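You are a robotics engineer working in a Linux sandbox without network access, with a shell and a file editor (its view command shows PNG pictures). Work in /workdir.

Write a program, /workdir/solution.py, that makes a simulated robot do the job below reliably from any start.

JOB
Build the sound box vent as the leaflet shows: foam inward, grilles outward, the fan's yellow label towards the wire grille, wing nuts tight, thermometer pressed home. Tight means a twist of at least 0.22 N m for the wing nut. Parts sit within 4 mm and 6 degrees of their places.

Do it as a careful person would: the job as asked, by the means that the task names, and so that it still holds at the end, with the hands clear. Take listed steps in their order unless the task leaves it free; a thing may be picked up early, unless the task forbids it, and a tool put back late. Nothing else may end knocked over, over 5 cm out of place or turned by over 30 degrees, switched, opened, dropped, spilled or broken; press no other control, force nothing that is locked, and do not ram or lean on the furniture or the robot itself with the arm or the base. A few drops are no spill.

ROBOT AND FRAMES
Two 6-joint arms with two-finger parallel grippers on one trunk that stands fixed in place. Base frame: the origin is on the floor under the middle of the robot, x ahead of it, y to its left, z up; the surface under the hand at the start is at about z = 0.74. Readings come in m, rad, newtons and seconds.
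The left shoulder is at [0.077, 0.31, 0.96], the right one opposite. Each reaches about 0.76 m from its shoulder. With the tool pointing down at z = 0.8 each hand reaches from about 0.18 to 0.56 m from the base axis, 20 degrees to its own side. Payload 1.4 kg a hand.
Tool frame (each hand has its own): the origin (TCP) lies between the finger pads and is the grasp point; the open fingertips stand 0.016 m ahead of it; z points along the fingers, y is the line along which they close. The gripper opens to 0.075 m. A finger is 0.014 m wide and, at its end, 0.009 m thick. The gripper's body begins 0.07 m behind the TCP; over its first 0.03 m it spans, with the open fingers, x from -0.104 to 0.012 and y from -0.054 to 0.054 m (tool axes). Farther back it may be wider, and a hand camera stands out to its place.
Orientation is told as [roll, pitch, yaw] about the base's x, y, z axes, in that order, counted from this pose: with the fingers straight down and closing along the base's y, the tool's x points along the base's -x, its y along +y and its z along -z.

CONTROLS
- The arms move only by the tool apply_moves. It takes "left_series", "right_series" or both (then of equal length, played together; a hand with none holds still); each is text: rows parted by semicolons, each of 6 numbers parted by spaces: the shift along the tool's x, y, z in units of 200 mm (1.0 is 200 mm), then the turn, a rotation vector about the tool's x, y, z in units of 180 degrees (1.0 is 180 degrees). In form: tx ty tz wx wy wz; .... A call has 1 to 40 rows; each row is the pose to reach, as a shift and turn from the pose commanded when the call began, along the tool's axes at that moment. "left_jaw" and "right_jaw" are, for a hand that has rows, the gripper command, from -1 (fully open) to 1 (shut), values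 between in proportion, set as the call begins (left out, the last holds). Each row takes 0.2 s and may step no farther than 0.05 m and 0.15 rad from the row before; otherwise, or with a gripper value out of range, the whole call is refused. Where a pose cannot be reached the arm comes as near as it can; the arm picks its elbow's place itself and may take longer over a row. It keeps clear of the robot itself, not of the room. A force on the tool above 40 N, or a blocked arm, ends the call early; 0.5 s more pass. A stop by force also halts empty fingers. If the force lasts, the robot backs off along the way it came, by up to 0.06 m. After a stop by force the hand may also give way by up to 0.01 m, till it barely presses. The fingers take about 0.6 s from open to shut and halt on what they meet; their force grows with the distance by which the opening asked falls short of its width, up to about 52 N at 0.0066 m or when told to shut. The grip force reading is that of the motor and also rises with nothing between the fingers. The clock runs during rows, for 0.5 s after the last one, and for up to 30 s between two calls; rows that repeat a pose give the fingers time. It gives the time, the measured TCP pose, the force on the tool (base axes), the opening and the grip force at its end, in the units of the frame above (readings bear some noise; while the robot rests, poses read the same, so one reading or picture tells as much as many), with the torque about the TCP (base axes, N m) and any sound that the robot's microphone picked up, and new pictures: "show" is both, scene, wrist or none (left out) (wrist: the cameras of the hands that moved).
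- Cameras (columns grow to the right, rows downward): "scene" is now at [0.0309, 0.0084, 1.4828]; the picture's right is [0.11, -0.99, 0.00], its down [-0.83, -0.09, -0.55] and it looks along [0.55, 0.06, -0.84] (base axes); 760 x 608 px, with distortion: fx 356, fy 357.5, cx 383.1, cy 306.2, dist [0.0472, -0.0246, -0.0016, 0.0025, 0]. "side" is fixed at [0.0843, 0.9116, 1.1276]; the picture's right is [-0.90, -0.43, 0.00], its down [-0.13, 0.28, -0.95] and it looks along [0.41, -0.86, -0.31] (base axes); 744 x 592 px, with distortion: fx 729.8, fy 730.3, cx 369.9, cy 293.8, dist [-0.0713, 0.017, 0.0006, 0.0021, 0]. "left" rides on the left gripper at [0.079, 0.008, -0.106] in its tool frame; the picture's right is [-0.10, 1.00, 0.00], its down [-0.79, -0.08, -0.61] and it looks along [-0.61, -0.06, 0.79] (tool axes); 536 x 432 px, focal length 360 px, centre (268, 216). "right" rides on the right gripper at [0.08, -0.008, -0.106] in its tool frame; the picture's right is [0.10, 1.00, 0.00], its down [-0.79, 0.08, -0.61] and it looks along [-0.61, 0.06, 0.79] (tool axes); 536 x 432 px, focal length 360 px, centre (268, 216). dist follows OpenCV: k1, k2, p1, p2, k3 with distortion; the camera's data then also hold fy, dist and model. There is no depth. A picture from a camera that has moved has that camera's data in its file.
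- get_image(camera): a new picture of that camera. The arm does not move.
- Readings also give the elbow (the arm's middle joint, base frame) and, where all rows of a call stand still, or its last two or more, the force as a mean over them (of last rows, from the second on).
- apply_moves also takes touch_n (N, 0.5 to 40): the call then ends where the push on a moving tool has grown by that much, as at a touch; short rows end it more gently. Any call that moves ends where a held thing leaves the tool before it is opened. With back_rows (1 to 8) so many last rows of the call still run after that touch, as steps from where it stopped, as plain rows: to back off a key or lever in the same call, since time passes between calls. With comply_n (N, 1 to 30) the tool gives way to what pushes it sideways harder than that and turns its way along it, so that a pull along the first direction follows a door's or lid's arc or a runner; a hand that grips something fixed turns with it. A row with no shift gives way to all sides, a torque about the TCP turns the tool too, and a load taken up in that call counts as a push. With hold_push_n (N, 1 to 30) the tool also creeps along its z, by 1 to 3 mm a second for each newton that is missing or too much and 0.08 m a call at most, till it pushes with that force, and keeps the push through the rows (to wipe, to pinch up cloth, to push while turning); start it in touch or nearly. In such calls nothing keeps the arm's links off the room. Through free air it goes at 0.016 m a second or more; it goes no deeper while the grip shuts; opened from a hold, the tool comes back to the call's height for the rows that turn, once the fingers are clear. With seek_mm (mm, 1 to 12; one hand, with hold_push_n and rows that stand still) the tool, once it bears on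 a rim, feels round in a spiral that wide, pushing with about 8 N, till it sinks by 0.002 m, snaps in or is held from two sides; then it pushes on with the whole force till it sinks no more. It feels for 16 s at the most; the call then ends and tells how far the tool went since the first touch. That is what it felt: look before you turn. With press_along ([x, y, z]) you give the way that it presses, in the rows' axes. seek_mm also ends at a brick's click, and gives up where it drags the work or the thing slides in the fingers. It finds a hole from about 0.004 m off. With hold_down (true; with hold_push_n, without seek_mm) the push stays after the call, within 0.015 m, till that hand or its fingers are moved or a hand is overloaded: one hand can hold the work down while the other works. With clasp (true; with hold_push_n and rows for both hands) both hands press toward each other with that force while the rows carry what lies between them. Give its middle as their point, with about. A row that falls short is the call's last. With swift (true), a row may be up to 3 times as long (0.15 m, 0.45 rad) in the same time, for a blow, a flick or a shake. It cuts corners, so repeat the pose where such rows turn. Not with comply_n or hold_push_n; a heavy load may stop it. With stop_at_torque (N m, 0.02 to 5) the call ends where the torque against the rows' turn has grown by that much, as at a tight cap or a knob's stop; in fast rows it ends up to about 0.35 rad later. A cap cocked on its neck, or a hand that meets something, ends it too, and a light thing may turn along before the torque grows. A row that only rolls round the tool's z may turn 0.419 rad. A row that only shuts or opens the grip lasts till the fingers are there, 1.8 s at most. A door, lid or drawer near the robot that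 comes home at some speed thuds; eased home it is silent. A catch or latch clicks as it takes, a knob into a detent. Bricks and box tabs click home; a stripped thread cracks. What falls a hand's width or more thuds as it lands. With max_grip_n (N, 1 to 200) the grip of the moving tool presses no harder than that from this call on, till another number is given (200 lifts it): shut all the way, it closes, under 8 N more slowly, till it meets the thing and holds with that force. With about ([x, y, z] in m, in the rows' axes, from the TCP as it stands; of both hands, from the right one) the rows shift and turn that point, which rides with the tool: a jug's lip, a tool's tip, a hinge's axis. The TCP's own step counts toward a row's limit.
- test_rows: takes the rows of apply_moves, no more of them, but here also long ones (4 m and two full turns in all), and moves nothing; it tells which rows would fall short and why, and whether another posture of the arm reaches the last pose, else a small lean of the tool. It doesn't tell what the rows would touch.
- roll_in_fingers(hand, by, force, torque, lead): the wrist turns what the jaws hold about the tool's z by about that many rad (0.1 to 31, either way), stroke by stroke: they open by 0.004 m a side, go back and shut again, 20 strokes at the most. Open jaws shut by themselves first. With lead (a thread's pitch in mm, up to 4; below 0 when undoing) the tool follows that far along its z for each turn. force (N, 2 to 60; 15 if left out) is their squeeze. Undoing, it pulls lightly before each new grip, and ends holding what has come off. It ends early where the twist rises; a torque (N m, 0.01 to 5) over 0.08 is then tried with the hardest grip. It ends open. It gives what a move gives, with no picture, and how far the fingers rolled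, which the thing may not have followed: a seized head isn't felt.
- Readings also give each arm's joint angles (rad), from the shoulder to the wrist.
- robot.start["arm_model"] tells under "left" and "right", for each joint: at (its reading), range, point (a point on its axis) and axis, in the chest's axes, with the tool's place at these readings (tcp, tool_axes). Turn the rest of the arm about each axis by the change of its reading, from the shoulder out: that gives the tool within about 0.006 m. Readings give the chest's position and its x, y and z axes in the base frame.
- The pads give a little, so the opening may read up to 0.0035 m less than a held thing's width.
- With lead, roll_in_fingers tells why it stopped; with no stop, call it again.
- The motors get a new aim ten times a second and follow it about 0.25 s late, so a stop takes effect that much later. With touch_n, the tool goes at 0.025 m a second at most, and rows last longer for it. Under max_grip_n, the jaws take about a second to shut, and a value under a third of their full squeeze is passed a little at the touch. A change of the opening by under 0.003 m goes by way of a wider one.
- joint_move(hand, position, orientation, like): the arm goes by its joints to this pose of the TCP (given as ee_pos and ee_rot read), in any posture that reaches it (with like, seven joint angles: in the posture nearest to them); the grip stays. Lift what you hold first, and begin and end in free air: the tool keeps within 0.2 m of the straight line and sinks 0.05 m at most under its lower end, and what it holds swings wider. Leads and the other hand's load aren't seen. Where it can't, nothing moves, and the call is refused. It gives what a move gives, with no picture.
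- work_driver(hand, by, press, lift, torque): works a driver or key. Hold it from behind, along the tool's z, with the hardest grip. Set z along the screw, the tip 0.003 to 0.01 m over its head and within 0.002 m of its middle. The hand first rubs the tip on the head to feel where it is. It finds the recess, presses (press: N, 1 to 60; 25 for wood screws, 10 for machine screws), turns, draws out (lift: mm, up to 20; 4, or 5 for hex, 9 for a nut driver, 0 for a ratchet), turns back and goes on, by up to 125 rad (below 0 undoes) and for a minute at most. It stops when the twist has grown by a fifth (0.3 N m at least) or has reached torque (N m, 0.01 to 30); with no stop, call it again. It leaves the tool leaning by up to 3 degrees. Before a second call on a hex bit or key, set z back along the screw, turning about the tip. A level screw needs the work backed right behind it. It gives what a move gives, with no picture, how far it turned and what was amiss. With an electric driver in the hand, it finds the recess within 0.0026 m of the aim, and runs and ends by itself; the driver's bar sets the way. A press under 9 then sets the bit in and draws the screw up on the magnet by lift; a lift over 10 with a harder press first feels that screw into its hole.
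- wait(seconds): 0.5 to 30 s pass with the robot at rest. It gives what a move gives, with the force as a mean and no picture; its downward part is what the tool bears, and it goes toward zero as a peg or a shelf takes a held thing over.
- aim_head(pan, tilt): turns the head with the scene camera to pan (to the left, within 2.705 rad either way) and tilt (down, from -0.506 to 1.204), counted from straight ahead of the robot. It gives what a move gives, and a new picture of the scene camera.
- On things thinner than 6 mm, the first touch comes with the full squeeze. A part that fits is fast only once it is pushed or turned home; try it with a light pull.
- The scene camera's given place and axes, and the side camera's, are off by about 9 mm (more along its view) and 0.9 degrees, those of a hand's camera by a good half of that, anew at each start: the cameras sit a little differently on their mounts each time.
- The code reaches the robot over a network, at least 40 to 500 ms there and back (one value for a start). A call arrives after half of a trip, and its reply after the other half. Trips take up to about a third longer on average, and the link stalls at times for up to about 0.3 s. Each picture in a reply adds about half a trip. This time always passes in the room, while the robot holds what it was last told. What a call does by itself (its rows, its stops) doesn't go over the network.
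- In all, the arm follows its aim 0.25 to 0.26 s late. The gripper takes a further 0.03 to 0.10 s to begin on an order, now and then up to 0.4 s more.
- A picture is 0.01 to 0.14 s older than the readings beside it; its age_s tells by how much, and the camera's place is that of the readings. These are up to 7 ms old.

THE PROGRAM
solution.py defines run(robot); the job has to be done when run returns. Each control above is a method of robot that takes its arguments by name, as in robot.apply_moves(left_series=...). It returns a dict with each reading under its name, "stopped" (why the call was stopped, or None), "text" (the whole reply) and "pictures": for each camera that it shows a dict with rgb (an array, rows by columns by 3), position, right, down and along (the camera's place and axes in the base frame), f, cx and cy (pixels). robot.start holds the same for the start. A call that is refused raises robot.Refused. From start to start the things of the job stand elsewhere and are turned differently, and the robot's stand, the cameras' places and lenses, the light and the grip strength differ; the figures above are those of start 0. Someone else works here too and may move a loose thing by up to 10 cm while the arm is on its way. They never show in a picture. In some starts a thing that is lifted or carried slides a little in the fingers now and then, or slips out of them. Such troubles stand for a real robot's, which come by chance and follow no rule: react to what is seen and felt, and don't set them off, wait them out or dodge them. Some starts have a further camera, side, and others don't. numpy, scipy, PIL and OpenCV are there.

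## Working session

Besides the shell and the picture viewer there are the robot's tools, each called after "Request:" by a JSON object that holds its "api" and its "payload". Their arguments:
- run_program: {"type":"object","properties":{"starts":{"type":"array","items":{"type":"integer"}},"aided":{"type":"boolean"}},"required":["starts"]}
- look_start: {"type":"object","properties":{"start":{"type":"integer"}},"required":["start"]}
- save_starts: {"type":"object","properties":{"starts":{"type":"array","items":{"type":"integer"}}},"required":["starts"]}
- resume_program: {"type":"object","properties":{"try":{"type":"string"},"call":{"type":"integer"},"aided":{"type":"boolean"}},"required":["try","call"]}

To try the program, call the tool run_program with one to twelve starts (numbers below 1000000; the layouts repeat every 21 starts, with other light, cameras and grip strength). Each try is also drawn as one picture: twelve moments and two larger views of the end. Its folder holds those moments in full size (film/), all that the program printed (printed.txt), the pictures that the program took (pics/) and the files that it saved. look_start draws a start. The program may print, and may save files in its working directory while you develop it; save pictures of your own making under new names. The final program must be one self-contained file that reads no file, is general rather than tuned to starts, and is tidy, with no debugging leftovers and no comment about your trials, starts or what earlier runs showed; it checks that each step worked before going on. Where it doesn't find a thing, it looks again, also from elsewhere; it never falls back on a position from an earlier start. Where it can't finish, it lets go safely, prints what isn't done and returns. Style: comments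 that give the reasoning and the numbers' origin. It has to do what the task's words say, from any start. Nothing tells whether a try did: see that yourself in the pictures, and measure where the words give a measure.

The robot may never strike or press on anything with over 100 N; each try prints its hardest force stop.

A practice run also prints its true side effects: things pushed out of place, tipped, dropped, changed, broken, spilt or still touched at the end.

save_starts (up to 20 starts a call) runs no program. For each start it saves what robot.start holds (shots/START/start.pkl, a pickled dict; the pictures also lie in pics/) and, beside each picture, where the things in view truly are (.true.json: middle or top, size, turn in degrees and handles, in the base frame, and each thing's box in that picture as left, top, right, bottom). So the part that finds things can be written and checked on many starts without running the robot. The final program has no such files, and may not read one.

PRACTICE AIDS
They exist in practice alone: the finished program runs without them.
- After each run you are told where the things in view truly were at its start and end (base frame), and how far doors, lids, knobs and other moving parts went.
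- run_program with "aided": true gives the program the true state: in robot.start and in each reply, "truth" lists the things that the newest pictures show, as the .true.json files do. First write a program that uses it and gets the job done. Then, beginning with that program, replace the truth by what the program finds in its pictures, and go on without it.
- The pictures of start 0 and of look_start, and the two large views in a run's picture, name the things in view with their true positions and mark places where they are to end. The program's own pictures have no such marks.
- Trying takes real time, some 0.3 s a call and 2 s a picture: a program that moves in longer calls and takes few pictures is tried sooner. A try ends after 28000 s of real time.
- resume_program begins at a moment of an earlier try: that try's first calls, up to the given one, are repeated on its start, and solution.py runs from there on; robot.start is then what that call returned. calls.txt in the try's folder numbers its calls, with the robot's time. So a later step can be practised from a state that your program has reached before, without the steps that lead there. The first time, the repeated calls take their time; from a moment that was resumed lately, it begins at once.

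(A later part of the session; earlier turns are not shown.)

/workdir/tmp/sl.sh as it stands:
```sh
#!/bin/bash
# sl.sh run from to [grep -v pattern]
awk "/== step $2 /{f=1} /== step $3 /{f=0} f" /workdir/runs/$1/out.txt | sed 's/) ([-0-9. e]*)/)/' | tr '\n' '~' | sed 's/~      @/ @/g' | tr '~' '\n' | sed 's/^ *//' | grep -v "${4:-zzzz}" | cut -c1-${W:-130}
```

```bash
cd /workdir; W=170 tmp/sl.sh 029_start199 12 13 | head -150
```

```text
== step 12  call 444 cpu 379.14 t 1188.00
glance left 0.65 0.76 [1.6 0.8 0.2] [0.4 -0.2 0.3] @446
inspect baffle (0.78 0.78) [0.1 0.5 -0.7] [0.2 0.1 0.2]
inspect baffle (0.68 0.68) [-0.0 -0.4 0.9] [-0.3 -0.0 0.2]
inspect fan (0.32 0.33) [0.0 0.2 -0.0] [-0.2 0.4 0.0]
inspect filter (0.46 0.39) [-0.2 -0.7 -0.7] [-0.5 -0.3 -0.2]
inspect louvre (0.58 0.58) [0.3 0.5 0.5] [0.6 -0.4 -0.1]
inspect grille (0 0) [0.0 0.0 0.0] [0.0 0.0 0.0]
inspect wall (0.89 0.89) [-0.0 0.1 -0.0] [0.0 -0.3 -0.0]
inspect wall (0.87 0.87) [-0.1 -0.3 -0.1] [-0.2 1.3 -0.2]
glance left 0.62 0.66 [1.2 2.3 4.6] [-0.1 -0.1 -0.3] @448
inspect fan (0.31 0.32) [0.7 0.3 -0.9] [0.8 -0.8 -0.1]
inspect grille (0.75 0.76) [0.3 -0.4 0.4] [-0.3 -0.2 -0.2]
glance left 0.65 0.67 [2.9 -0.3 0.2] [0.1 0.1 0.1] @450
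inspect fan (0.39 0.41) [0.6 0.3 -0.3] [0.8 -0.2 -0.1]
glance right 0.69 0.67 [-1.1 -3.4 -0.4] [0.2 0.7 0.2] @453
inspect fan (0.74 0.76) [0.1 0.5 -0.4] [0.7 0.3 -0.5]
glance left 0.47 0.77 [9.0 -1.1 0.0] [-0.1 0.4 0.1] @456
find lid False 3.59 (0.86 123404.82 51925.06) 10945 [674.9 113.6 753.8] [-0.0 0.0 1.0] -91.54
plan drag [674.9 113.6] 0.008 60 ([550.0 123.6 -91.3])
plan lid ((left [-3.0 -5.1 29.4] [0.0 0.5 -0.9] table550,124,-91)) 27.74 5 0
glance left 0.34 0.78 [-3.6 10.4 -0.3] [0.0 0.4 0.0] @458
confirm lid 1 0.79 92937.74 0.98 [0.1 0.1 0.0] [-0.1 0.0 0.1]
!! 463 stopped stopped in row 20 (left hand): the arm was blocked; the commanded pose is now the measured one
find lid False 2.43 (0.52 10090.52 4797.70) 24912 [676.0 136.4 754.1] [-0.0 0.0 1.0] -92.04
glance left 0.39 0.88 [6.3 1.7 1.9] [-0.1 0.8 -0.6] @467
find lid False 3.43 (0.83 127414.86 53798.67) 11281 [680.3 111.8 754.2] [0.0 0.0 1.0] -91.28
plan drag [680.3 111.8] 0.008 60 ([550.0 121.8 -91.3])
plan lid ((left [-3.0 -5.9 29.8] [0.0 0.5 -0.9] table550,122,-91)) 28.20 9 0
glance left 0.37 0.83 [-3.2 9.4 -0.1] [-0.1 -0.3 -0.2] @469
confirm lid 1 0.83 89419.00 0.98 [0.0 0.0 0.0] [-0.0 0.0 -0.0]
!! 474 stopped stopped in row 29 (left hand): the arm was blocked; the commanded pose is now the measured one
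find lid False 2.17 (0.47 8843.98 4465.11) 24672 [679.7 168.4 754.2] [-0.0 0.0 1.0] 88.17
glance left 0.51 0.85 [3.9 -2.4 0.7] [-0.1 0.3 0.2] @478
find lid False 3.60 (0.89 78817.28 33395.31) 10129 [679.7 111.2 753.9] [0.0 0.0 1.0] -91.88
plan drag [679.7 111.1] 0.008 60 ([550.0 121.1 -91.3])
plan lid ((left [-3.0 -5.1 29.4] [0.0 0.5 -0.9] table550,121,-91)) 28.46 9 0
loosened after 0.33 0.79
glance left 0.38 0.79 [-2.6 14.1 -10.2] [1.0 0.5 0.2] @480
confirm lid 1 0.79 84428.69 0.98 [0.0 0.0 0.0] [-0.0 -0.0 -0.1]
loosened after 0.01858 0.007435
glance left 0.18 0.01858 [0.0 0.0 0.0] [0.0 0.0 0.0] @483
find lid False -0.12 (0.07039 6318.08 14557.26) 4225 [810.9 224.6 754.9] [0.0 -0.0 1.0] -70.96
find lid False 2.16 (0.46 8827.61 4469.57) 24960 [679.6 168.3 754.1] [-0.0 -0.0 1.0] 88.16
glance left 0.47 0.91 [4.0 -0.6 1.2] [-0.0 0.5 -0.3] @487
find lid False 3.52 (0.86 111728.54 47295.92) 10417 [681.6 111.4 754.1] [-0.0 0.0 1.0] -91.53
plan drag [681.6 111.4] 0.008 60 ([550.0 121.4 -91.3])
plan lid ((left [-3.0 -5.9 29.8] [0.0 0.5 -0.9] table550,121,-91)) 28.38 10 0
loosened after 0.30 0.81
glance left 0.32 0.81 [-3.1 17.8 2.2] [-0.4 -0.2 0.2] @489
confirm lid 1 0.81 97663.83 0.98 [-0.0 0.0 0.0] [-0.0 -0.0 -0.0]
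glance left 0.45 0.69 [7.3 -1.3 2.0] [-0.2 0.5 -0.0] @495
find lid False 3.46 (0.86 122722.90 51802.10) 10945 [683.4 110.0 754.0] [-0.0 0.0 1.0] -92.55
plan drag [683.4 110.0] 0.008 60 ([550.0 120.0 -91.3])
plan lid ((left [-3.0 -5.9 29.8] [0.0 0.5 -0.9] table550,120,-91)) 28.49 11 0
loosened after 0.32 0.82
glance left 0.38 0.82 [-1.3 14.0 -0.7] [0.0 0.4 0.5] @497
confirm lid 1 0.82 91527.00 0.98 [0.0 0.0 0.0] [-0.0 0.0 0.0]
glance left 0.42 0.72 [9.1 -0.9 3.2] [-0.2 0.5 0.0] @503
find lid False 3.44 (0.85 114435.35 48315.21) 10801 [684.0 109.6 754.0] [0.0 0.0 1.0] -92.50
plan rake lid left 78 4.86 [684.0 109.6 754.0] [-93.6 -1.3] [0.7 -0.2 -0.7] 10.39
glance left 0.50 0.72 [-1.1 6.1 -2.8] [-0.2 0.1 0.4] @505
confirm lid 1 0.73 80887.53 0.98 [-0.0 0.1 -0.0] [-0.0 0.0 0.2]
stroked [1.6 -21.6 1.5] [3.1 -1.0 -1.2]
glance left 0.48 0.71 [6.4 0.0 2.9] [0.1 -0.0 -0.1] @513
find lid False 3.57 (0.87 139425.19 58790.30) 10273 [609.7 104.8 754.2] [0.0 0.0 1.0] -76.79
plan lid ((left [-3.0 0.0 28.0] [0.4 0.0 -0.9] floor370,107,-91)) 3.52 2 0
loosened after 0.01328 0.79
glance left 0.41 0.79 [-6.3 12.4 0.1] [0.0 0.1 0.3] @515
confirm lid 1 0.78 88092.66 0.97 [0.0 0.0 0.0] [-0.0 0.0 -0.0]
width 0.0213 0.0204 grip off [6.7 -7.6 -6.9] [1.6 0.8 0.3]
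loosened after 0.005305 0
glance left 0.51 0.005305 [0.0 0.0 0.0] [0.0 0.0 0.0] @524
confirm lid 1 0.34 101428.61 0.93 [0.3 0.2 0.3] [0.2 1.0 0.4]
confirm lid 4 0.69 100608.52 0.94 [1.8 0.0 2.3] [0.2 8.5 0.7]
loosened after 0.09591 0.11
glance right 0.53 0.09591 [0.0 0.0 0.0] [0.0 0.0 0.0] @527
confirm lid 1 0.73 33024.02 0.97 [-0.6 -0.6 2.4] [0.5 0.6 -0.1]
aim [2.7 6.0 -5.4] [0.7 -2.5 0.3]
aim [1.9 4.6 -5.1] [0.6 -2.0 0.6]
aim [0.3 3.9 -2.9] [0.3 -1.6 0.2]
down 25.45 [-3.6 2.8 25.5] [0.7 1.1 0.3] [-0.8 1.6 2.7]
down 20.82 [1.9 8.5 20.8] [3.7 -1.2 -0.4] [-5.6 3.3 16.1]
loosened after 0.10 0.10
glance right 0.55 0.10 [0.0 0.0 0.0] [0.0 0.0 0.0] @539
confirm lid 1 0.59 34589.29 0.97 [-3.5 -0.1 -2.0] [0.3 4.4 -0.4]
aim [-3.5 3.8 -7.1] [-0.4 -2.0 -0.4]
aim [-2.1 1.5 -4.1] [-0.1 -0.9 -0.3]
aim [-0.6 1.8 -2.2] [-0.1 -0.7 -0.1]
down 26.62 [-1.3 0.0 26.6] [0.4 0.0 -0.1] [-0.6 2.3 2.4]
down 26.50 [-1.3 1.0 26.5] [0.7 -0.1 0.1] [-1.8 4.8 27.2]
aim [0.3 2.2 -4.3] [0.1 -0.6 -0.5]
aim [1.2 -0.3 0.8] [0.1 0.1 0.1]
aim [-2.2 1.6 -1.1] [-0.4 -0.1 -0.3]
down 30.25 [1.3 -2.0 30.3] [-0.3 -1.0 0.2] [0.0 6.8 3.0]
down 25.09 [-1.2 10.2 25.1] [1.4 0.6 -0.0] [0.0 1.4 0.3]
down 24.66 [1.3 14.7 24.7] [3.2 -0.1 -0.0] [-6.2 5.6 18.6]
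loosened after 0.07674 0.09061
glance right 0.54 0.07674 [0.0 0.0 0.0] [0.0 0.0 0.0] @561
confirm lid 1 0.73 32243.64 0.97 [-0.5 -0.7 2.7] [-0.1 2.0 -0.4]
aim [-1.7 -1.5 0.3] [-0.3 -0.3 0.2]
aim [0.4 0.7 -1.5] [0.1 -0.6 0.3]
aim [1.6 -1.4 2.4] [0.3 -0.1 0.5]
down 30.84 [-0.7 4.8 30.8] [2.0 -0.6 -0.0] [-0.3 0.1 3.3]
down 29.14 [-3.7 8.0 29.1] [2.0 0.4 -0.3] [1.7 3.3 4.1]
aim [0.9 0.1 -1.5] [0.1 -0.2 0.1]
aim [0.2 -0.5 0.5] [0.2 0.1 0.0]
down 30.49 [-0.8 4.3 30.5] [1.1 -0.2 0.1] [-1.5 0.1 4.0]
down 29.13 [-3.3 8.5 29.1] [2.7 -0.2 -0.8] [1.0 2.4 4.1]
loosened after 0.08083 0.09333
glance right 0.55 0.08083 [0.0 0.0 0.0] [0.0 0.0 0.0] @580
confirm lid 1 0.76 31832.77 0.96 [-0.4 -0.0 0.5] [-0.0 0.1 -0.0]
aim [2.3 -0.3 -0.3] [0.3 0.0 0.3]
aim [-0.4 0.2 -1.0] [-0.1 -0.1 -0.1]
down 32.61 [0.1 -0.1 32.6] [0.2 0.0 -0.1] [-0.6 0.8 5.4]
down 33.80 [0.8 12.5 33.8] [2.8 -2.7 -0.0] [0.9 2.2 4.6]
aim [0.9 -0.1 0.0] [0.0 -0.1 0.1]
aim [0.7 1.5 -1.9] [0.2 -0.2 0.0]
aim [1.1 -0.1 -1.2] [0.0 -0.1 -0.1]
down 31.98 [-0.2 0.3 32.0] [0.5 -0.0 0.0] [2.3 2.1 6.9]
down 32.27 [-0.2 7.2 32.3] [2.4 -2.0 -0.6] [0.7 1.7 5.4]
TROUBLE the lid does not go home 597
plan lid ((left [-6.2 0.2 33.0] [0.6 -0.0 -0.8] floor370,107,-91)) 3.61 2 0
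glance left 0.51 0.75 [-0.3 -2.2 -1.1] [0.5 0.0 -0.1] @601
confirm lid 1 0.70 91346.77 0.90 [1.3 -0.3 -0.2] [-0.1 -0.0 -0.5]
FAILED 12 
File "solution.py", line 1553, in drive
arm.follow(arm.route(goal, self.room.obstacles([arm.held], self.other(arm))), jaw=arm.jaw)










^^^^^^^^^^^^^^^^^^^^^^^^^^^^^^^^^^^^^^^^^^^^^^^^^^^^^^^^^^^^^^^^^^^^^^^^^^^^^^^^
File "solution.py", line 920, in follow
reply = self.send(commands, **options)
File "solution.py", line 900, in send
reply = self.rig.call("apply_moves", **options)
File "solution.py", line 977, in call
reply = getattr(self.robot, control)(**arguments)
File "solution.py", line 2499, in f
if s.t > s.cap: raise RuntimeError('step takes too long')
^^^^^^^^^^^^^^^^^^^^^^^^^^^^^^^^^^^^^^^^^
RuntimeError: step takes too long
```

```bash
cd /workdir; export OMP_NUM_THREADS=1 OPENBLAS_NUM_THREADS=1; cat dev/see.py | head -40; cat dev/xlog.py; python dev/see.py 029_start199 1.0 3 515 524 527 539 561 580
```

```text
# see.py run scale cols n[:x0,y0,x1,y1] ...  overlays of snapshots
exec(open('/workdir/dev/lib.py').read())
ims=[];sc=float(sys.argv[2])
for a in sys.argv[4:]:
    p=a.split(':'); r=sys.argv[1]
    if '/' in p[0]: r,p[0]=p[0].split('/')
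    job,pic,arm=load_snap(r,int(p[0])); im=draw(job.world,pic,job.room.at_rest()+(arm.fingers if arm else []),sc)
    if arm: im=flip(im)
    if len(p)>1: x0,y0,x1,y1=[int(int(v)*sc) for v in p[1].split(',')]; im=im[y0:y1,x0:x1].copy()
    cv2.putText(im,p[0],(4,16),0,.6,(0,0,255),2); ims.append(im)
sheet(ims,int(sys.argv[3]),'/workdir/tmp/a.png')


# ---- development only ----
import pickle, time, traceback, io, zlib, types, os
np.set_printoptions(suppress=True, linewidth=250, precision=2)
def _f(x):
    if isinstance(x, (float, np.floating)): return '%.4g' % x if abs(x) < .1 else '%.2f' % x
    if isinstance(x, np.ndarray): return '[' + ' '.join('%.1f' % v for v in x.ravel()) + ']'
    if isinstance(x, (tuple, list)): return '(' + ' '.join(map(_f, x)) + ')'
    return str(x)
def say(*a):
    with open('out.txt', 'a') as f: print(*map(_f, a), file=f)
class Logged:
    def __init__(s, robot, n=0):
        s.r = robot; s.start = robot.start; s.Refused = robot.Refused; s.n = n; s.cap = 1e9; s.truth = {}; s.log = []; s.note(robot.start)
    def note(s, o):
        s.t = o.get('t', getattr(s, '__dict__').get('t', 0))
        if 'truth' in o and o.get('pictures'): s.truth = o['truth']
    def __getattr__(s, name):
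        def f(**k):
            if s.t > s.cap: raise RuntimeError('step takes too long')
            s.n += 1; o = getattr(s.r, name)(**k); s.note(o)
            s.log.append((s.n, name, k, {a: b for a, b in o.items() if a != 'pictures'}))
            if o.get('pictures'): s.pic = o['pictures']
            for key in o:
                if 'reach' in key or 'sound' in key or 'heard' in key or key == 'stopped' and o[key]: say('   !!', s.n, key, str(o[key])[:150])
            return o
        return f
_known = lambda: {**{'shape ' + k: v for k, v in SHAPES.items()}, **{k: v for k, v in globals().items() if isinstance(v, type) and v.__module__ == Rig.__module__}}
def dumps(job):
    ids = {id(v): k for k, v in _known().items()}; ids[id(job.rig.robot)] = 'robot'
    class P(pickle.Pickler):
        def persistent_id(s, o): return ids.get(id(o))
    b = io.BytesIO(); P(b).dump(job); return zlib.compress(b.getvalue(), 1)
def loads(b, robot=None):
    known = _known(); known['robot'] = robot or 'robot'
    class U(pickle.Unpickler):
        def persistent_load(s, k): return known[k]
    return U(io.BytesIO(zlib.decompress(b))).load()
def snap(job, picture, thing=None):
    R = job.rig.robot; cam = [k for k, a in job.arms.items() if a.camera is picture.camera] or ['scene']
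    open('snap_%03d.pkl' % R.n, 'wb').write(pickle.dumps((cam[0], {k: cv2.imencode('.png', v)[1] if k == 'rgb' else v for k, v in R.pic[cam[0]].items()}, dumps(job))))
    say('      @%d' % R.n) if thing is None else None
NAMES = dict(floor='vent floor', lid='vent lid', baffle='foam baffle', fan='cooling fan', filter='blue dust filter', louvre='louvre panel', grille='wire grille panel', wall='side wall', buffer='rubber buffer', nut='wing nut', thermometer='thermometer')
def tell(job, thing):
    tr = [t for t in job.rig.robot.truth if NAMES[thing.name] in t['name']]
    if tr:
        c = carry(thing.pose, thing.shape.centre); t = min(tr, key=lambda t: np.linalg.norm(t['centre'] - c))
        say('   truth', thing.name, np.array(t['centre']) * 1e3, t['yaw'], t['tilt'], 'belief off', (c - t['centre']) * 1e3)
STEP_CAP = 420
def wanted(job, k):
    if MODE == 'full': return True
    if k in (3, 4, 5):
        bs = [b for b in job.room.things['baffle'] if b not in job.seated]
        if any(b.pose[2, 2] < .5 or middle(b)[0] > .74 for b in bs): return True
    if k == 6 and job.room.things['fan'][0].pose[2, 2] < .5: return True
    return k in MODE
def run(robot):
    fails = 0
    R = Logged(robot); job = Job(R)
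    try:
        S = job.steps()
        for k in (range(len(S)) if MODE == 'full' else sorted(range(len(S)), key=lambda k: MODE.index(k) if k in MODE and k > 12 else k - 100)):
            step = S[k][1]
            if k and not wanted(job, k): continue
            say('== step', k, getattr(step, 'args', ''), 'call', R.n, 'cpu', time.process_time(), 't', R.t)
            R.cap = min(R.t + (STEP_CAP if MODE == "full" else 170), 2900)
            try: step()
            except Exception as e:
                say('FAILED', k, traceback.format_exc()[-700:]); fails += 1
                if fails >= 3 or MODE != "full" or k in (0, 1, 2, 10, 11, 12): break
                R.cap = R.t + 100; job.give_up()
        R.cap = 1e9; job.give_up()
        say('== end call', R.n, 't', R.t)
    except Exception:
        say(traceback.format_exc())
    finally:
        pickle.dump(R.log, open('log.pkl', 'wb'))
```

View /workdir/tmp/a.png

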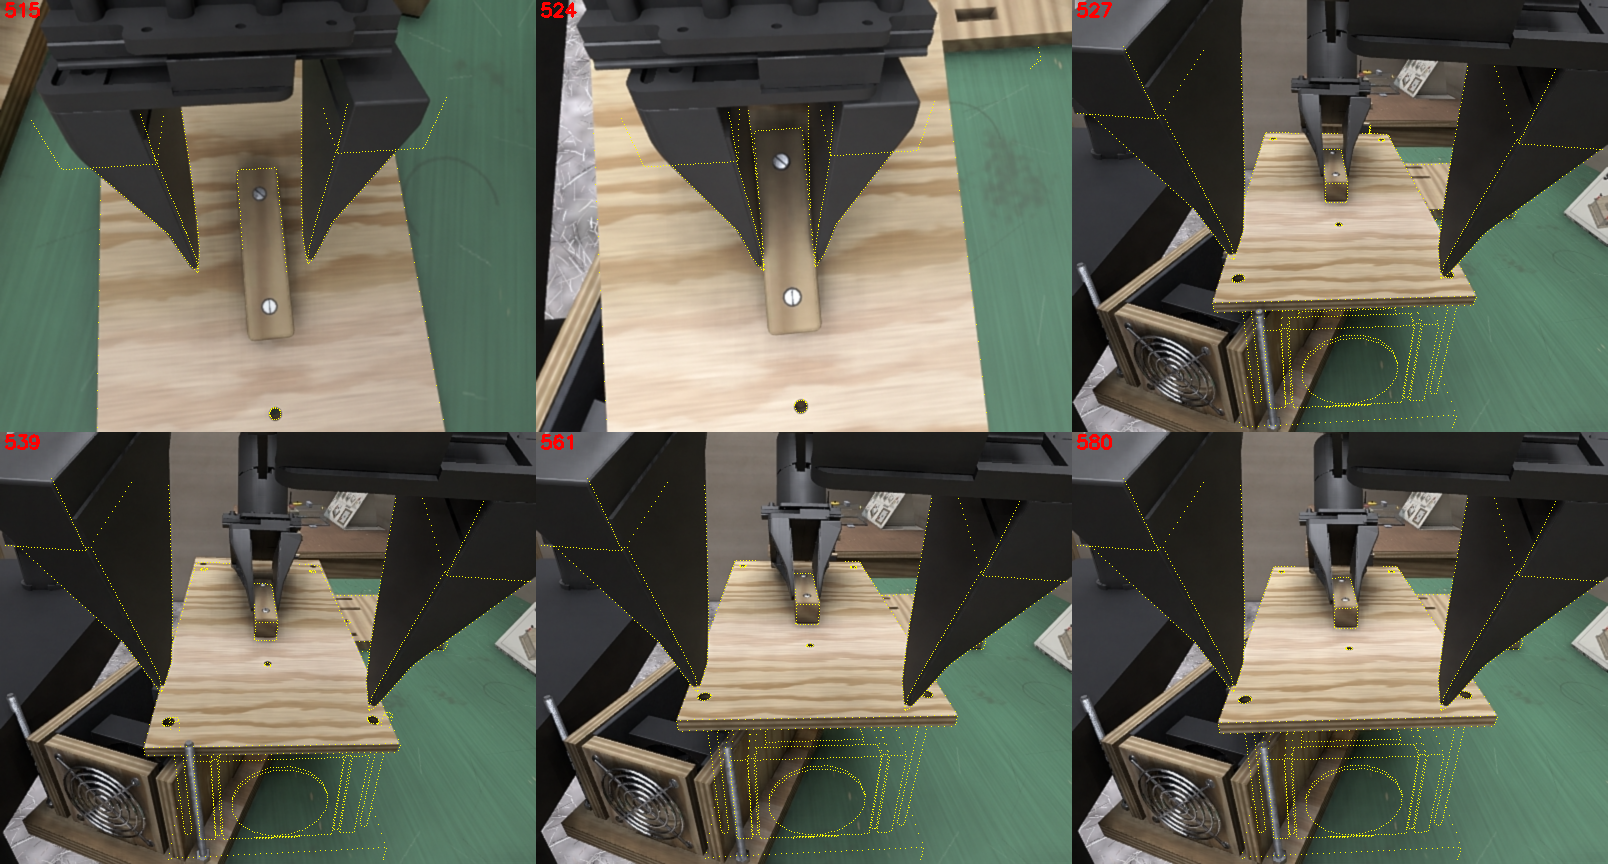

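```bash
cd /workdir; export OMP_NUM_THREADS=1 OPENBLAS_NUM_THREADS=1; ls runs/029_start199/pics | awk -F_ '$1>=444 && $1<=527' | grep png | tr '\n' ' '; sed -n 1,30p dev/lib.py | cut -c1-200; ls runs/029_start199; cat tmp/lg.py
```

```text
452_left.png 460_left.png 462_left.png 472_left.png 479_left.png 490_left.png 492_left.png 494_left.png 496_left.png 500_right.png 503_left.png 505_left.png 512_scene.png 514_left.png 516_left.png 523_scene.png 525_left.png 527_left.png # loads the pieces into one namespace, plus drawing helpers
import os,pickle,json,glob,sys
for _k in sorted(glob.glob('/workdir/dev/k[0-9].py')): exec(compile(open(_k).read(),_k,'exec'))
np.set_printoptions(suppress=True,linewidth=170,precision=3)
def cam_pose(p): 
    R=np.stack([p['right'],p['down'],p['along']],1); u,_,v=np.linalg.svd(R); return pose(p['position'],u@v)
def read_pose(o,h): return pose(o[h+'_ee_pos'],Rotation.from_euler('xyz',o[h+'_ee_rot']).as_matrix()@DOWN)
def draw(world,pic,things,sc=2,rot=None,col=(0,255,255),im=None):
    if im is None: im=cv2.resize(np.clip(pic.rgb,0,255).astype(np.uint8)[...,::-1],None,fx=sc,fy=sc,interpolation=cv2.INTER_CUBIC)
    s=world.outline(pic,things,3)
    for p in s['pixel']:
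        x,y=((p+.5)*sc-.5).round().astype(int); im[y,x]=col
        if sc>=2: im[y,min(x+1,im.shape[1]-1)]=col
    return im
def sheet(ims,cols,out):
    H=max(i.shape[0] for i in ims);W=max(i.shape[1] for i in ims); rows=(len(ims)+cols-1)//cols
    o=np.zeros((rows*H,min(cols,len(ims))*W,3),np.uint8)
    for k,i in enumerate(ims): o[k//cols*H:k//cols*H+i.shape[0],k%cols*W:k%cols*W+i.shape[1]]=i
    cv2.imwrite(out,o)
def flip(im): return im[::-1,::-1].copy()
def bundle(views,builders,par,free,rounds=3,prior=3.,first_tries=100,verbose=True):
    """views: list of (world,pic,things); builders: {node name: f(par)->list of solids}"""
    free=list(free); par=dict(par); p0=np.array([par[k] for k in free],float)
    covs=[v[0].cov.copy() for v in views]; T0=[[n.T.copy() for n in v[0].nodes] for v in views]
    for it in range(rounds):
        shapes={k:Shape(*f(par)) for k,f in builders.items()}
        dC={}
        for k,f in builders.items():
            base=np.vstack([c for _,c in f(par)]); dC[k]=np.stack([(np.vstack([c for _,c in f({**par,p:par[p]+.01})])-base)*100*MM for p in free],-1)
        H=np.eye(len(free))/prior**2; g=-(np.array([par[k] for k in free])-p0)/prior**2; qs=[];rs=[]
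calls.txt
film
film.png
log.pkl
out.txt
pics
printed.txt
snap_006.pkl
snap_008.pkl
snap_011.pkl
snap_013.pkl
snap_016.pkl
snap_027.pkl
snap_030.pkl
snap_032.pkl
snap_041.pkl
snap_051.pkl
snap_053.pkl
snap_057.pkl
snap_059.pkl
snap_067.pkl
snap_074.pkl
snap_077.pkl
snap_079.pkl
snap_081.pkl
snap_085.pkl
snap_087.pkl
snap_092.pkl
snap_096.pkl
snap_101.pkl
snap_103.pkl
snap_105.pkl
snap_107.pkl
snap_109.pkl
snap_111.pkl
snap_113.pkl
snap_115.pkl
snap_117.pkl
snap_120.pkl
snap_123.pkl
snap_125.pkl
snap_128.pkl
snap_130.pkl
snap_132.pkl
snap_134.pkl
snap_136.pkl
snap_138.pkl
snap_140.pkl
snap_142.pkl
snap_146.pkl
snap_148.pkl
snap_150.pkl
snap_152.pkl
snap_157.pkl
snap_159.pkl
snap_164.pkl
snap_166.pkl
snap_168.pkl
snap_172.pkl
snap_174.pkl
snap_176.pkl
snap_184.pkl
snap_189.pkl
snap_192.pkl
snap_202.pkl
snap_216.pkl
snap_218.pkl
snap_220.pkl
snap_229.pkl
snap_241.pkl
snap_249.pkl
snap_252.pkl
snap_261.pkl
snap_270.pkl
snap_272.pkl
snap_281.pkl
snap_287.pkl
snap_297.pkl
snap_299.pkl
snap_308.pkl
snap_320.pkl
snap_322.pkl
snap_331.pkl
snap_345.pkl
snap_347.pkl
snap_351.pkl
snap_355.pkl
snap_357.pkl
snap_366.pkl
snap_374.pkl
snap_387.pkl
snap_389.pkl
snap_392.pkl
snap_395.pkl
snap_397.pkl
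snap_407.pkl
snap_415.pkl
snap_417.pkl
snap_426.pkl
snap_433.pkl
snap_444.pkl
snap_446.pkl
snap_448.pkl
snap_450.pkl
snap_453.pkl
snap_456.pkl
snap_458.pkl
snap_467.pkl
snap_469.pkl
snap_478.pkl
snap_480.pkl
snap_483.pkl
snap_487.pkl
snap_489.pkl
snap_495.pkl
snap_497.pkl
snap_503.pkl
snap_505.pkl
snap_513.pkl
snap_515.pkl
snap_524.pkl
snap_527.pkl
snap_539.pkl
snap_561.pkl
snap_580.pkl
snap_601.pkl
snap_605.pkl
snap_612.pkl
solution.py
import pickle,sys,glob,numpy as np
np.set_printoptions(suppress=True,precision=1,linewidth=200)
L=pickle.load(open(glob.glob('/workdir/runs/%s*'%sys.argv[1])[0]+'/log.pkl','rb')); h=sys.argv[4]
for n,name,k,o in L:
    if int(sys.argv[2])<=n<=int(sys.argv[3]):
        if h+'_ee_pos' in o and name!='get_image': print(n,name,o['t'],len(k.get(h+'_series','').split(';')),k.get(h+'_jaw'),np.array(o[h+'_ee_pos'])*1e3,np.degrees(o[h+'_ee_rot']),o[h+'_wrist_force'],o[h+'_grip_width'],o.get('stopped') or '',[o[q] for q in o if 'heard' in q])
        else:
            print(n,name,k.get('camera'),[(t['name'],t['centre'],t['yaw'],t['tilt']) for t in o.get('truth',[]) if len(sys.argv)>5 and any(w in t['name'] for w in sys.argv[5].split(','))])
```

```bash
cd /workdir; export OMP_NUM_THREADS=1 OPENBLAS_NUM_THREADS=1; python dev/see.py 029_start199 0.7 4 456 458 467 469 478 480 483 487 495 503 513 515; python tmp/lg.py 029_start199 456 483 left | cut -c1-200
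```

```text
456 get_image left []
457 apply_moves 1247.1 29 -0.38139606902650924 [647.8 138.3 781.9] [-20.9  -1.4  88.2] [0.1, 1.0, 1.1] 0.052  []
458 get_image left []
459 apply_moves 1249.4 3 None [663.3 128.5 782. ] [-21.7  -1.3  88.3] [-2.5, 1.3, 0.5] 0.052  []
460 apply_moves 1250.4 2 None [665.2 128.8 789. ] [-22.7  -1.4  88.5] [3.8, -0.4, 0.0] 0.052  []
461 apply_moves 1251.9 4 None [660.5 127.8 767.8] [-21.7  -1.1  88.2] [-6.3, 3.2, 5.2] 0.052  []
462 apply_moves 1253.9 6 None [655.1 127.1 788.6] [-19.8  -1.4  88. ] [-2.4, 0.5, 0.6] 0.052  []
463 apply_moves 1259.2 20 -1.0 [535.2 163.  866.3] [ -1.4 -15.7 -24.9] [-3.4, 0.9, -1.1] 0.075 stopped in row 20 (left hand): the arm was blocked; the commanded pose is now the measured one []
464 apply_moves 1264.8 24 -1.0 [ 248.2  477.6 1017.7] [-0.5 -6.5 28.8] [2.1, 0.2, 1.1] 0.075  []
465 get_image scene []
466 apply_moves 1276.3 28 -1.0 [538.5 106.7 917. ] [  2.5 -20.5  10.2] [-4.1, 2.0, -1.1] 0.075  []
467 get_image left []
468 apply_moves 1286.5 13 -0.3911178196587346 [666.2 133.9 793.1] [-25.3  -1.3  87.6] [0.5, 0.6, 0.5] 0.0522  []
469 get_image left []
470 apply_moves 1288.8 3 None [675.1 125.9 788.6] [-25.1  -1.1  88.4] [-2.6, 0.9, 0.3] 0.0522  []
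471 apply_moves 1290.2 3 None [676.5 125.  790.5] [-26.8  -1.   88.1] [1.1, 0.0, -0.8] 0.0522  []
472 apply_moves 1291.9 5 None [671.6 125.2 765.9] [-25.6  -1.1  88.2] [-6.1, 3.7, 1.6] 0.0522  []
473 apply_moves 1293.8 6 None [679.9 121.7 812.4] [-26.9  -0.7  88.2] [3.0, -1.3, -0.5] 0.0522  []
474 apply_moves 1300.9 29 -1.0 [533.9 156.7 887.6] [ -0.4 -12.3 -19.9] [-4.8, 1.5, -1.1] 0.0749 stopped in row 29 (left hand): the arm was blocked; the commanded pose is now the measured one []
475 apply_moves 1306.7 25 -1.0 [ 247.8  475.5 1015. ] [-1.  -5.3 28.2] [2.2, 0.4, 1.2] 0.0749  []
476 get_image scene []
477 apply_moves 1316.9 23 -1.0 [481.1 161.  992. ] [  1.1 -15.8   0.8] [-4.7, 1.6, -1.9] 0.0749  []
478 get_image left []
479 apply_moves 1327.3 18 -0.38139606902650924 [656.2 130.2 786.8] [-21.8  -1.2  87.8] [-6.0, 1.3, 0.7] 0.052  []
480 get_image left []
481 apply_moves 1330.7 5 None [656.5 130.9 815.4] [-21.   -1.4  87.8] [0.7, -0.5, -1.3] 0.052  []
482 apply_moves 1334.1 13 -1.0 [540.5 104.6 888.2] [  3.3 -19.9   0.3] [-3.4, 1.9, -1.6] 0.0752  []
483 get_image left []
```

View /workdir/tmp/a.png

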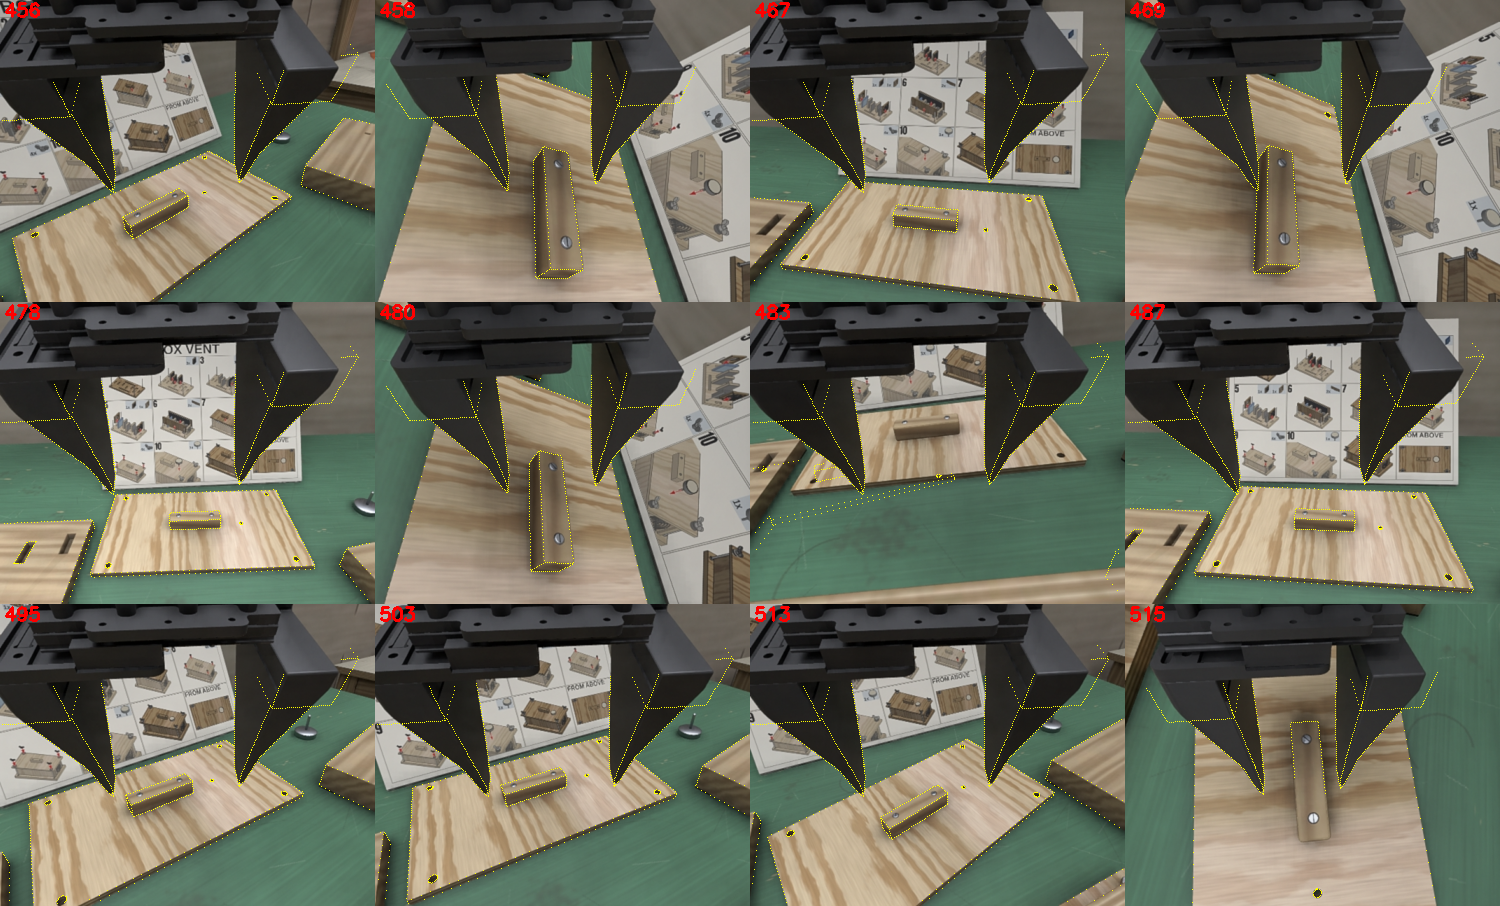

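```bash
cd /workdir; export OMP_NUM_THREADS=1 OPENBLAS_NUM_THREADS=1; ls runs/029_start199/pics | grep 'scene.png' | tr '\n' ' '; echo; python - <<'E'
import pickle,numpy as np,cv2,glob
L=pickle.load(open('/workdir/runs/029_start199/log.pkl','rb'))
print([n for n,name,k,o in L if k.get('camera')=='scene' or name=='aim_head'])
fs=sorted(glob.glob('/workdir/runs/029_start199/pics/*scene.png'))[-6:]
ims=[cv2.resize(cv2.imread(f),None,fx=.7,fy=.7) for f in fs]
for i,f in zip(ims,fs): cv2.putText(i,f[-13:],(4,16),0,.6,(0,0,255),2)
cv2.imwrite('/workdir/tmp/a.png',np.vstack([np.hstack(ims[:3]),np.hstack(ims[3:])]))
for n,name,k,o in L:
    if n in (463,474): print(k['left_series'].split(';')[-1], len(k['left_series'].split(';')), o['text'][:900])
E
```

```text
000_scene.png 003_scene.png 004_scene.png 070_scene.png 104_scene.png 113_scene.png 118_scene.png 122_scene.png 123_scene.png 187_scene.png 204_scene.png 512_scene.png 523_scene.png 532_scene.png 
[3, 4, 55, 83, 90, 94, 98, 99, 155, 170, 465, 476, 485]
 -0.163123 0.350498 -0.631061 0.042775 0.050169 0.624550 20 t: 1259.2
left_ee_pos: [0.5352, 0.163, 0.8663]
left_ee_rot: [-0.025, -0.274, -0.435]
left_wrist_force: [-3.4, 0.9, -1.1]
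left_wrist_torque: [0.01, -0.03, 0.01]
left_grip_width: 0.075
left_grasp_force: 0.1
left_joint angles: [0.272, 0.869, 0.0, 1.025, 0.981, 1.504, -0.157]
left_elbow: [0.2754, 0.2386, 1.1294]
right_ee_pos: [0.2507, -0.4801, 1.0189]
right_ee_rot: [0.002, -0.098, -0.496]
right_wrist_force: [0.1, 0.2, -0.5]
right_wrist_torque: [-0.03, 0.0, -0.01]
right_grip_width: 0.0749
right_grasp_force: 0.0
right_joint angles: [-0.733, 0.049, 0.0, 1.609, 1.389, 1.546, -0.237]
right_elbow: [0.085, -0.3204, 1.2221]
left joints allow a turn about the tool's z of: [1.92, -2.269]
chest position: [-0.0, -0.0002, 0.96]
chest axes: [[1.0, 0.0, 0.0], [0.0, 1.0, 0.0], [0.0, 0.0, 1.0]]
head pan, tilt: [0.0, 0.948]
stops so far: 1
stopped in row 20 (left hand): the arm was blocked; the commanded pose
 -0.139903 0.427822 -0.696477 -0.018829 0.088753 0.596897 29 t: 1300.9
left_ee_pos: [0.5339, 0.1567, 0.8876]
left_ee_rot: [-0.007, -0.214, -0.347]
left_wrist_force: [-4.8, 1.5, -1.1]
left_wrist_torque: [0.0, -0.03, -0.02]
left_grip_width: 0.0749
left_grasp_force: 0.0
left_joint angles: [0.291, 0.956, 0.0, 0.778, 1.196, 1.552, -0.054]
left_elbow: [0.2855, 0.2319, 1.1117]
right_ee_pos: [0.2506, -0.4802, 1.019]
right_ee_rot: [0.002, -0.098, -0.496]
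right_wrist_force: [0.2, -0.4, -0.1]
right_wrist_torque: [-0.03, 0.0, -0.02]
right_grip_width: 0.0749
right_grasp_force: 0.1
right_joint angles: [-0.733, 0.049, 0.0, 1.609, 1.391, 1.546, -0.237]
right_elbow: [0.085, -0.3204, 1.2221]
left joints allow a turn about the tool's z of: [1.92, -2.094]
chest position: [-0.0, -0.0002, 0.96]
chest axes: [[1.0, 0.0, 0.0], [0.0, 1.0, 0.0], [0.0, 0.0, 1.0]]
head pan, tilt: [0.0, 0.948]
stops so far: 2
stopped in row 29 (left hand): the arm was blocked; the commanded po
```

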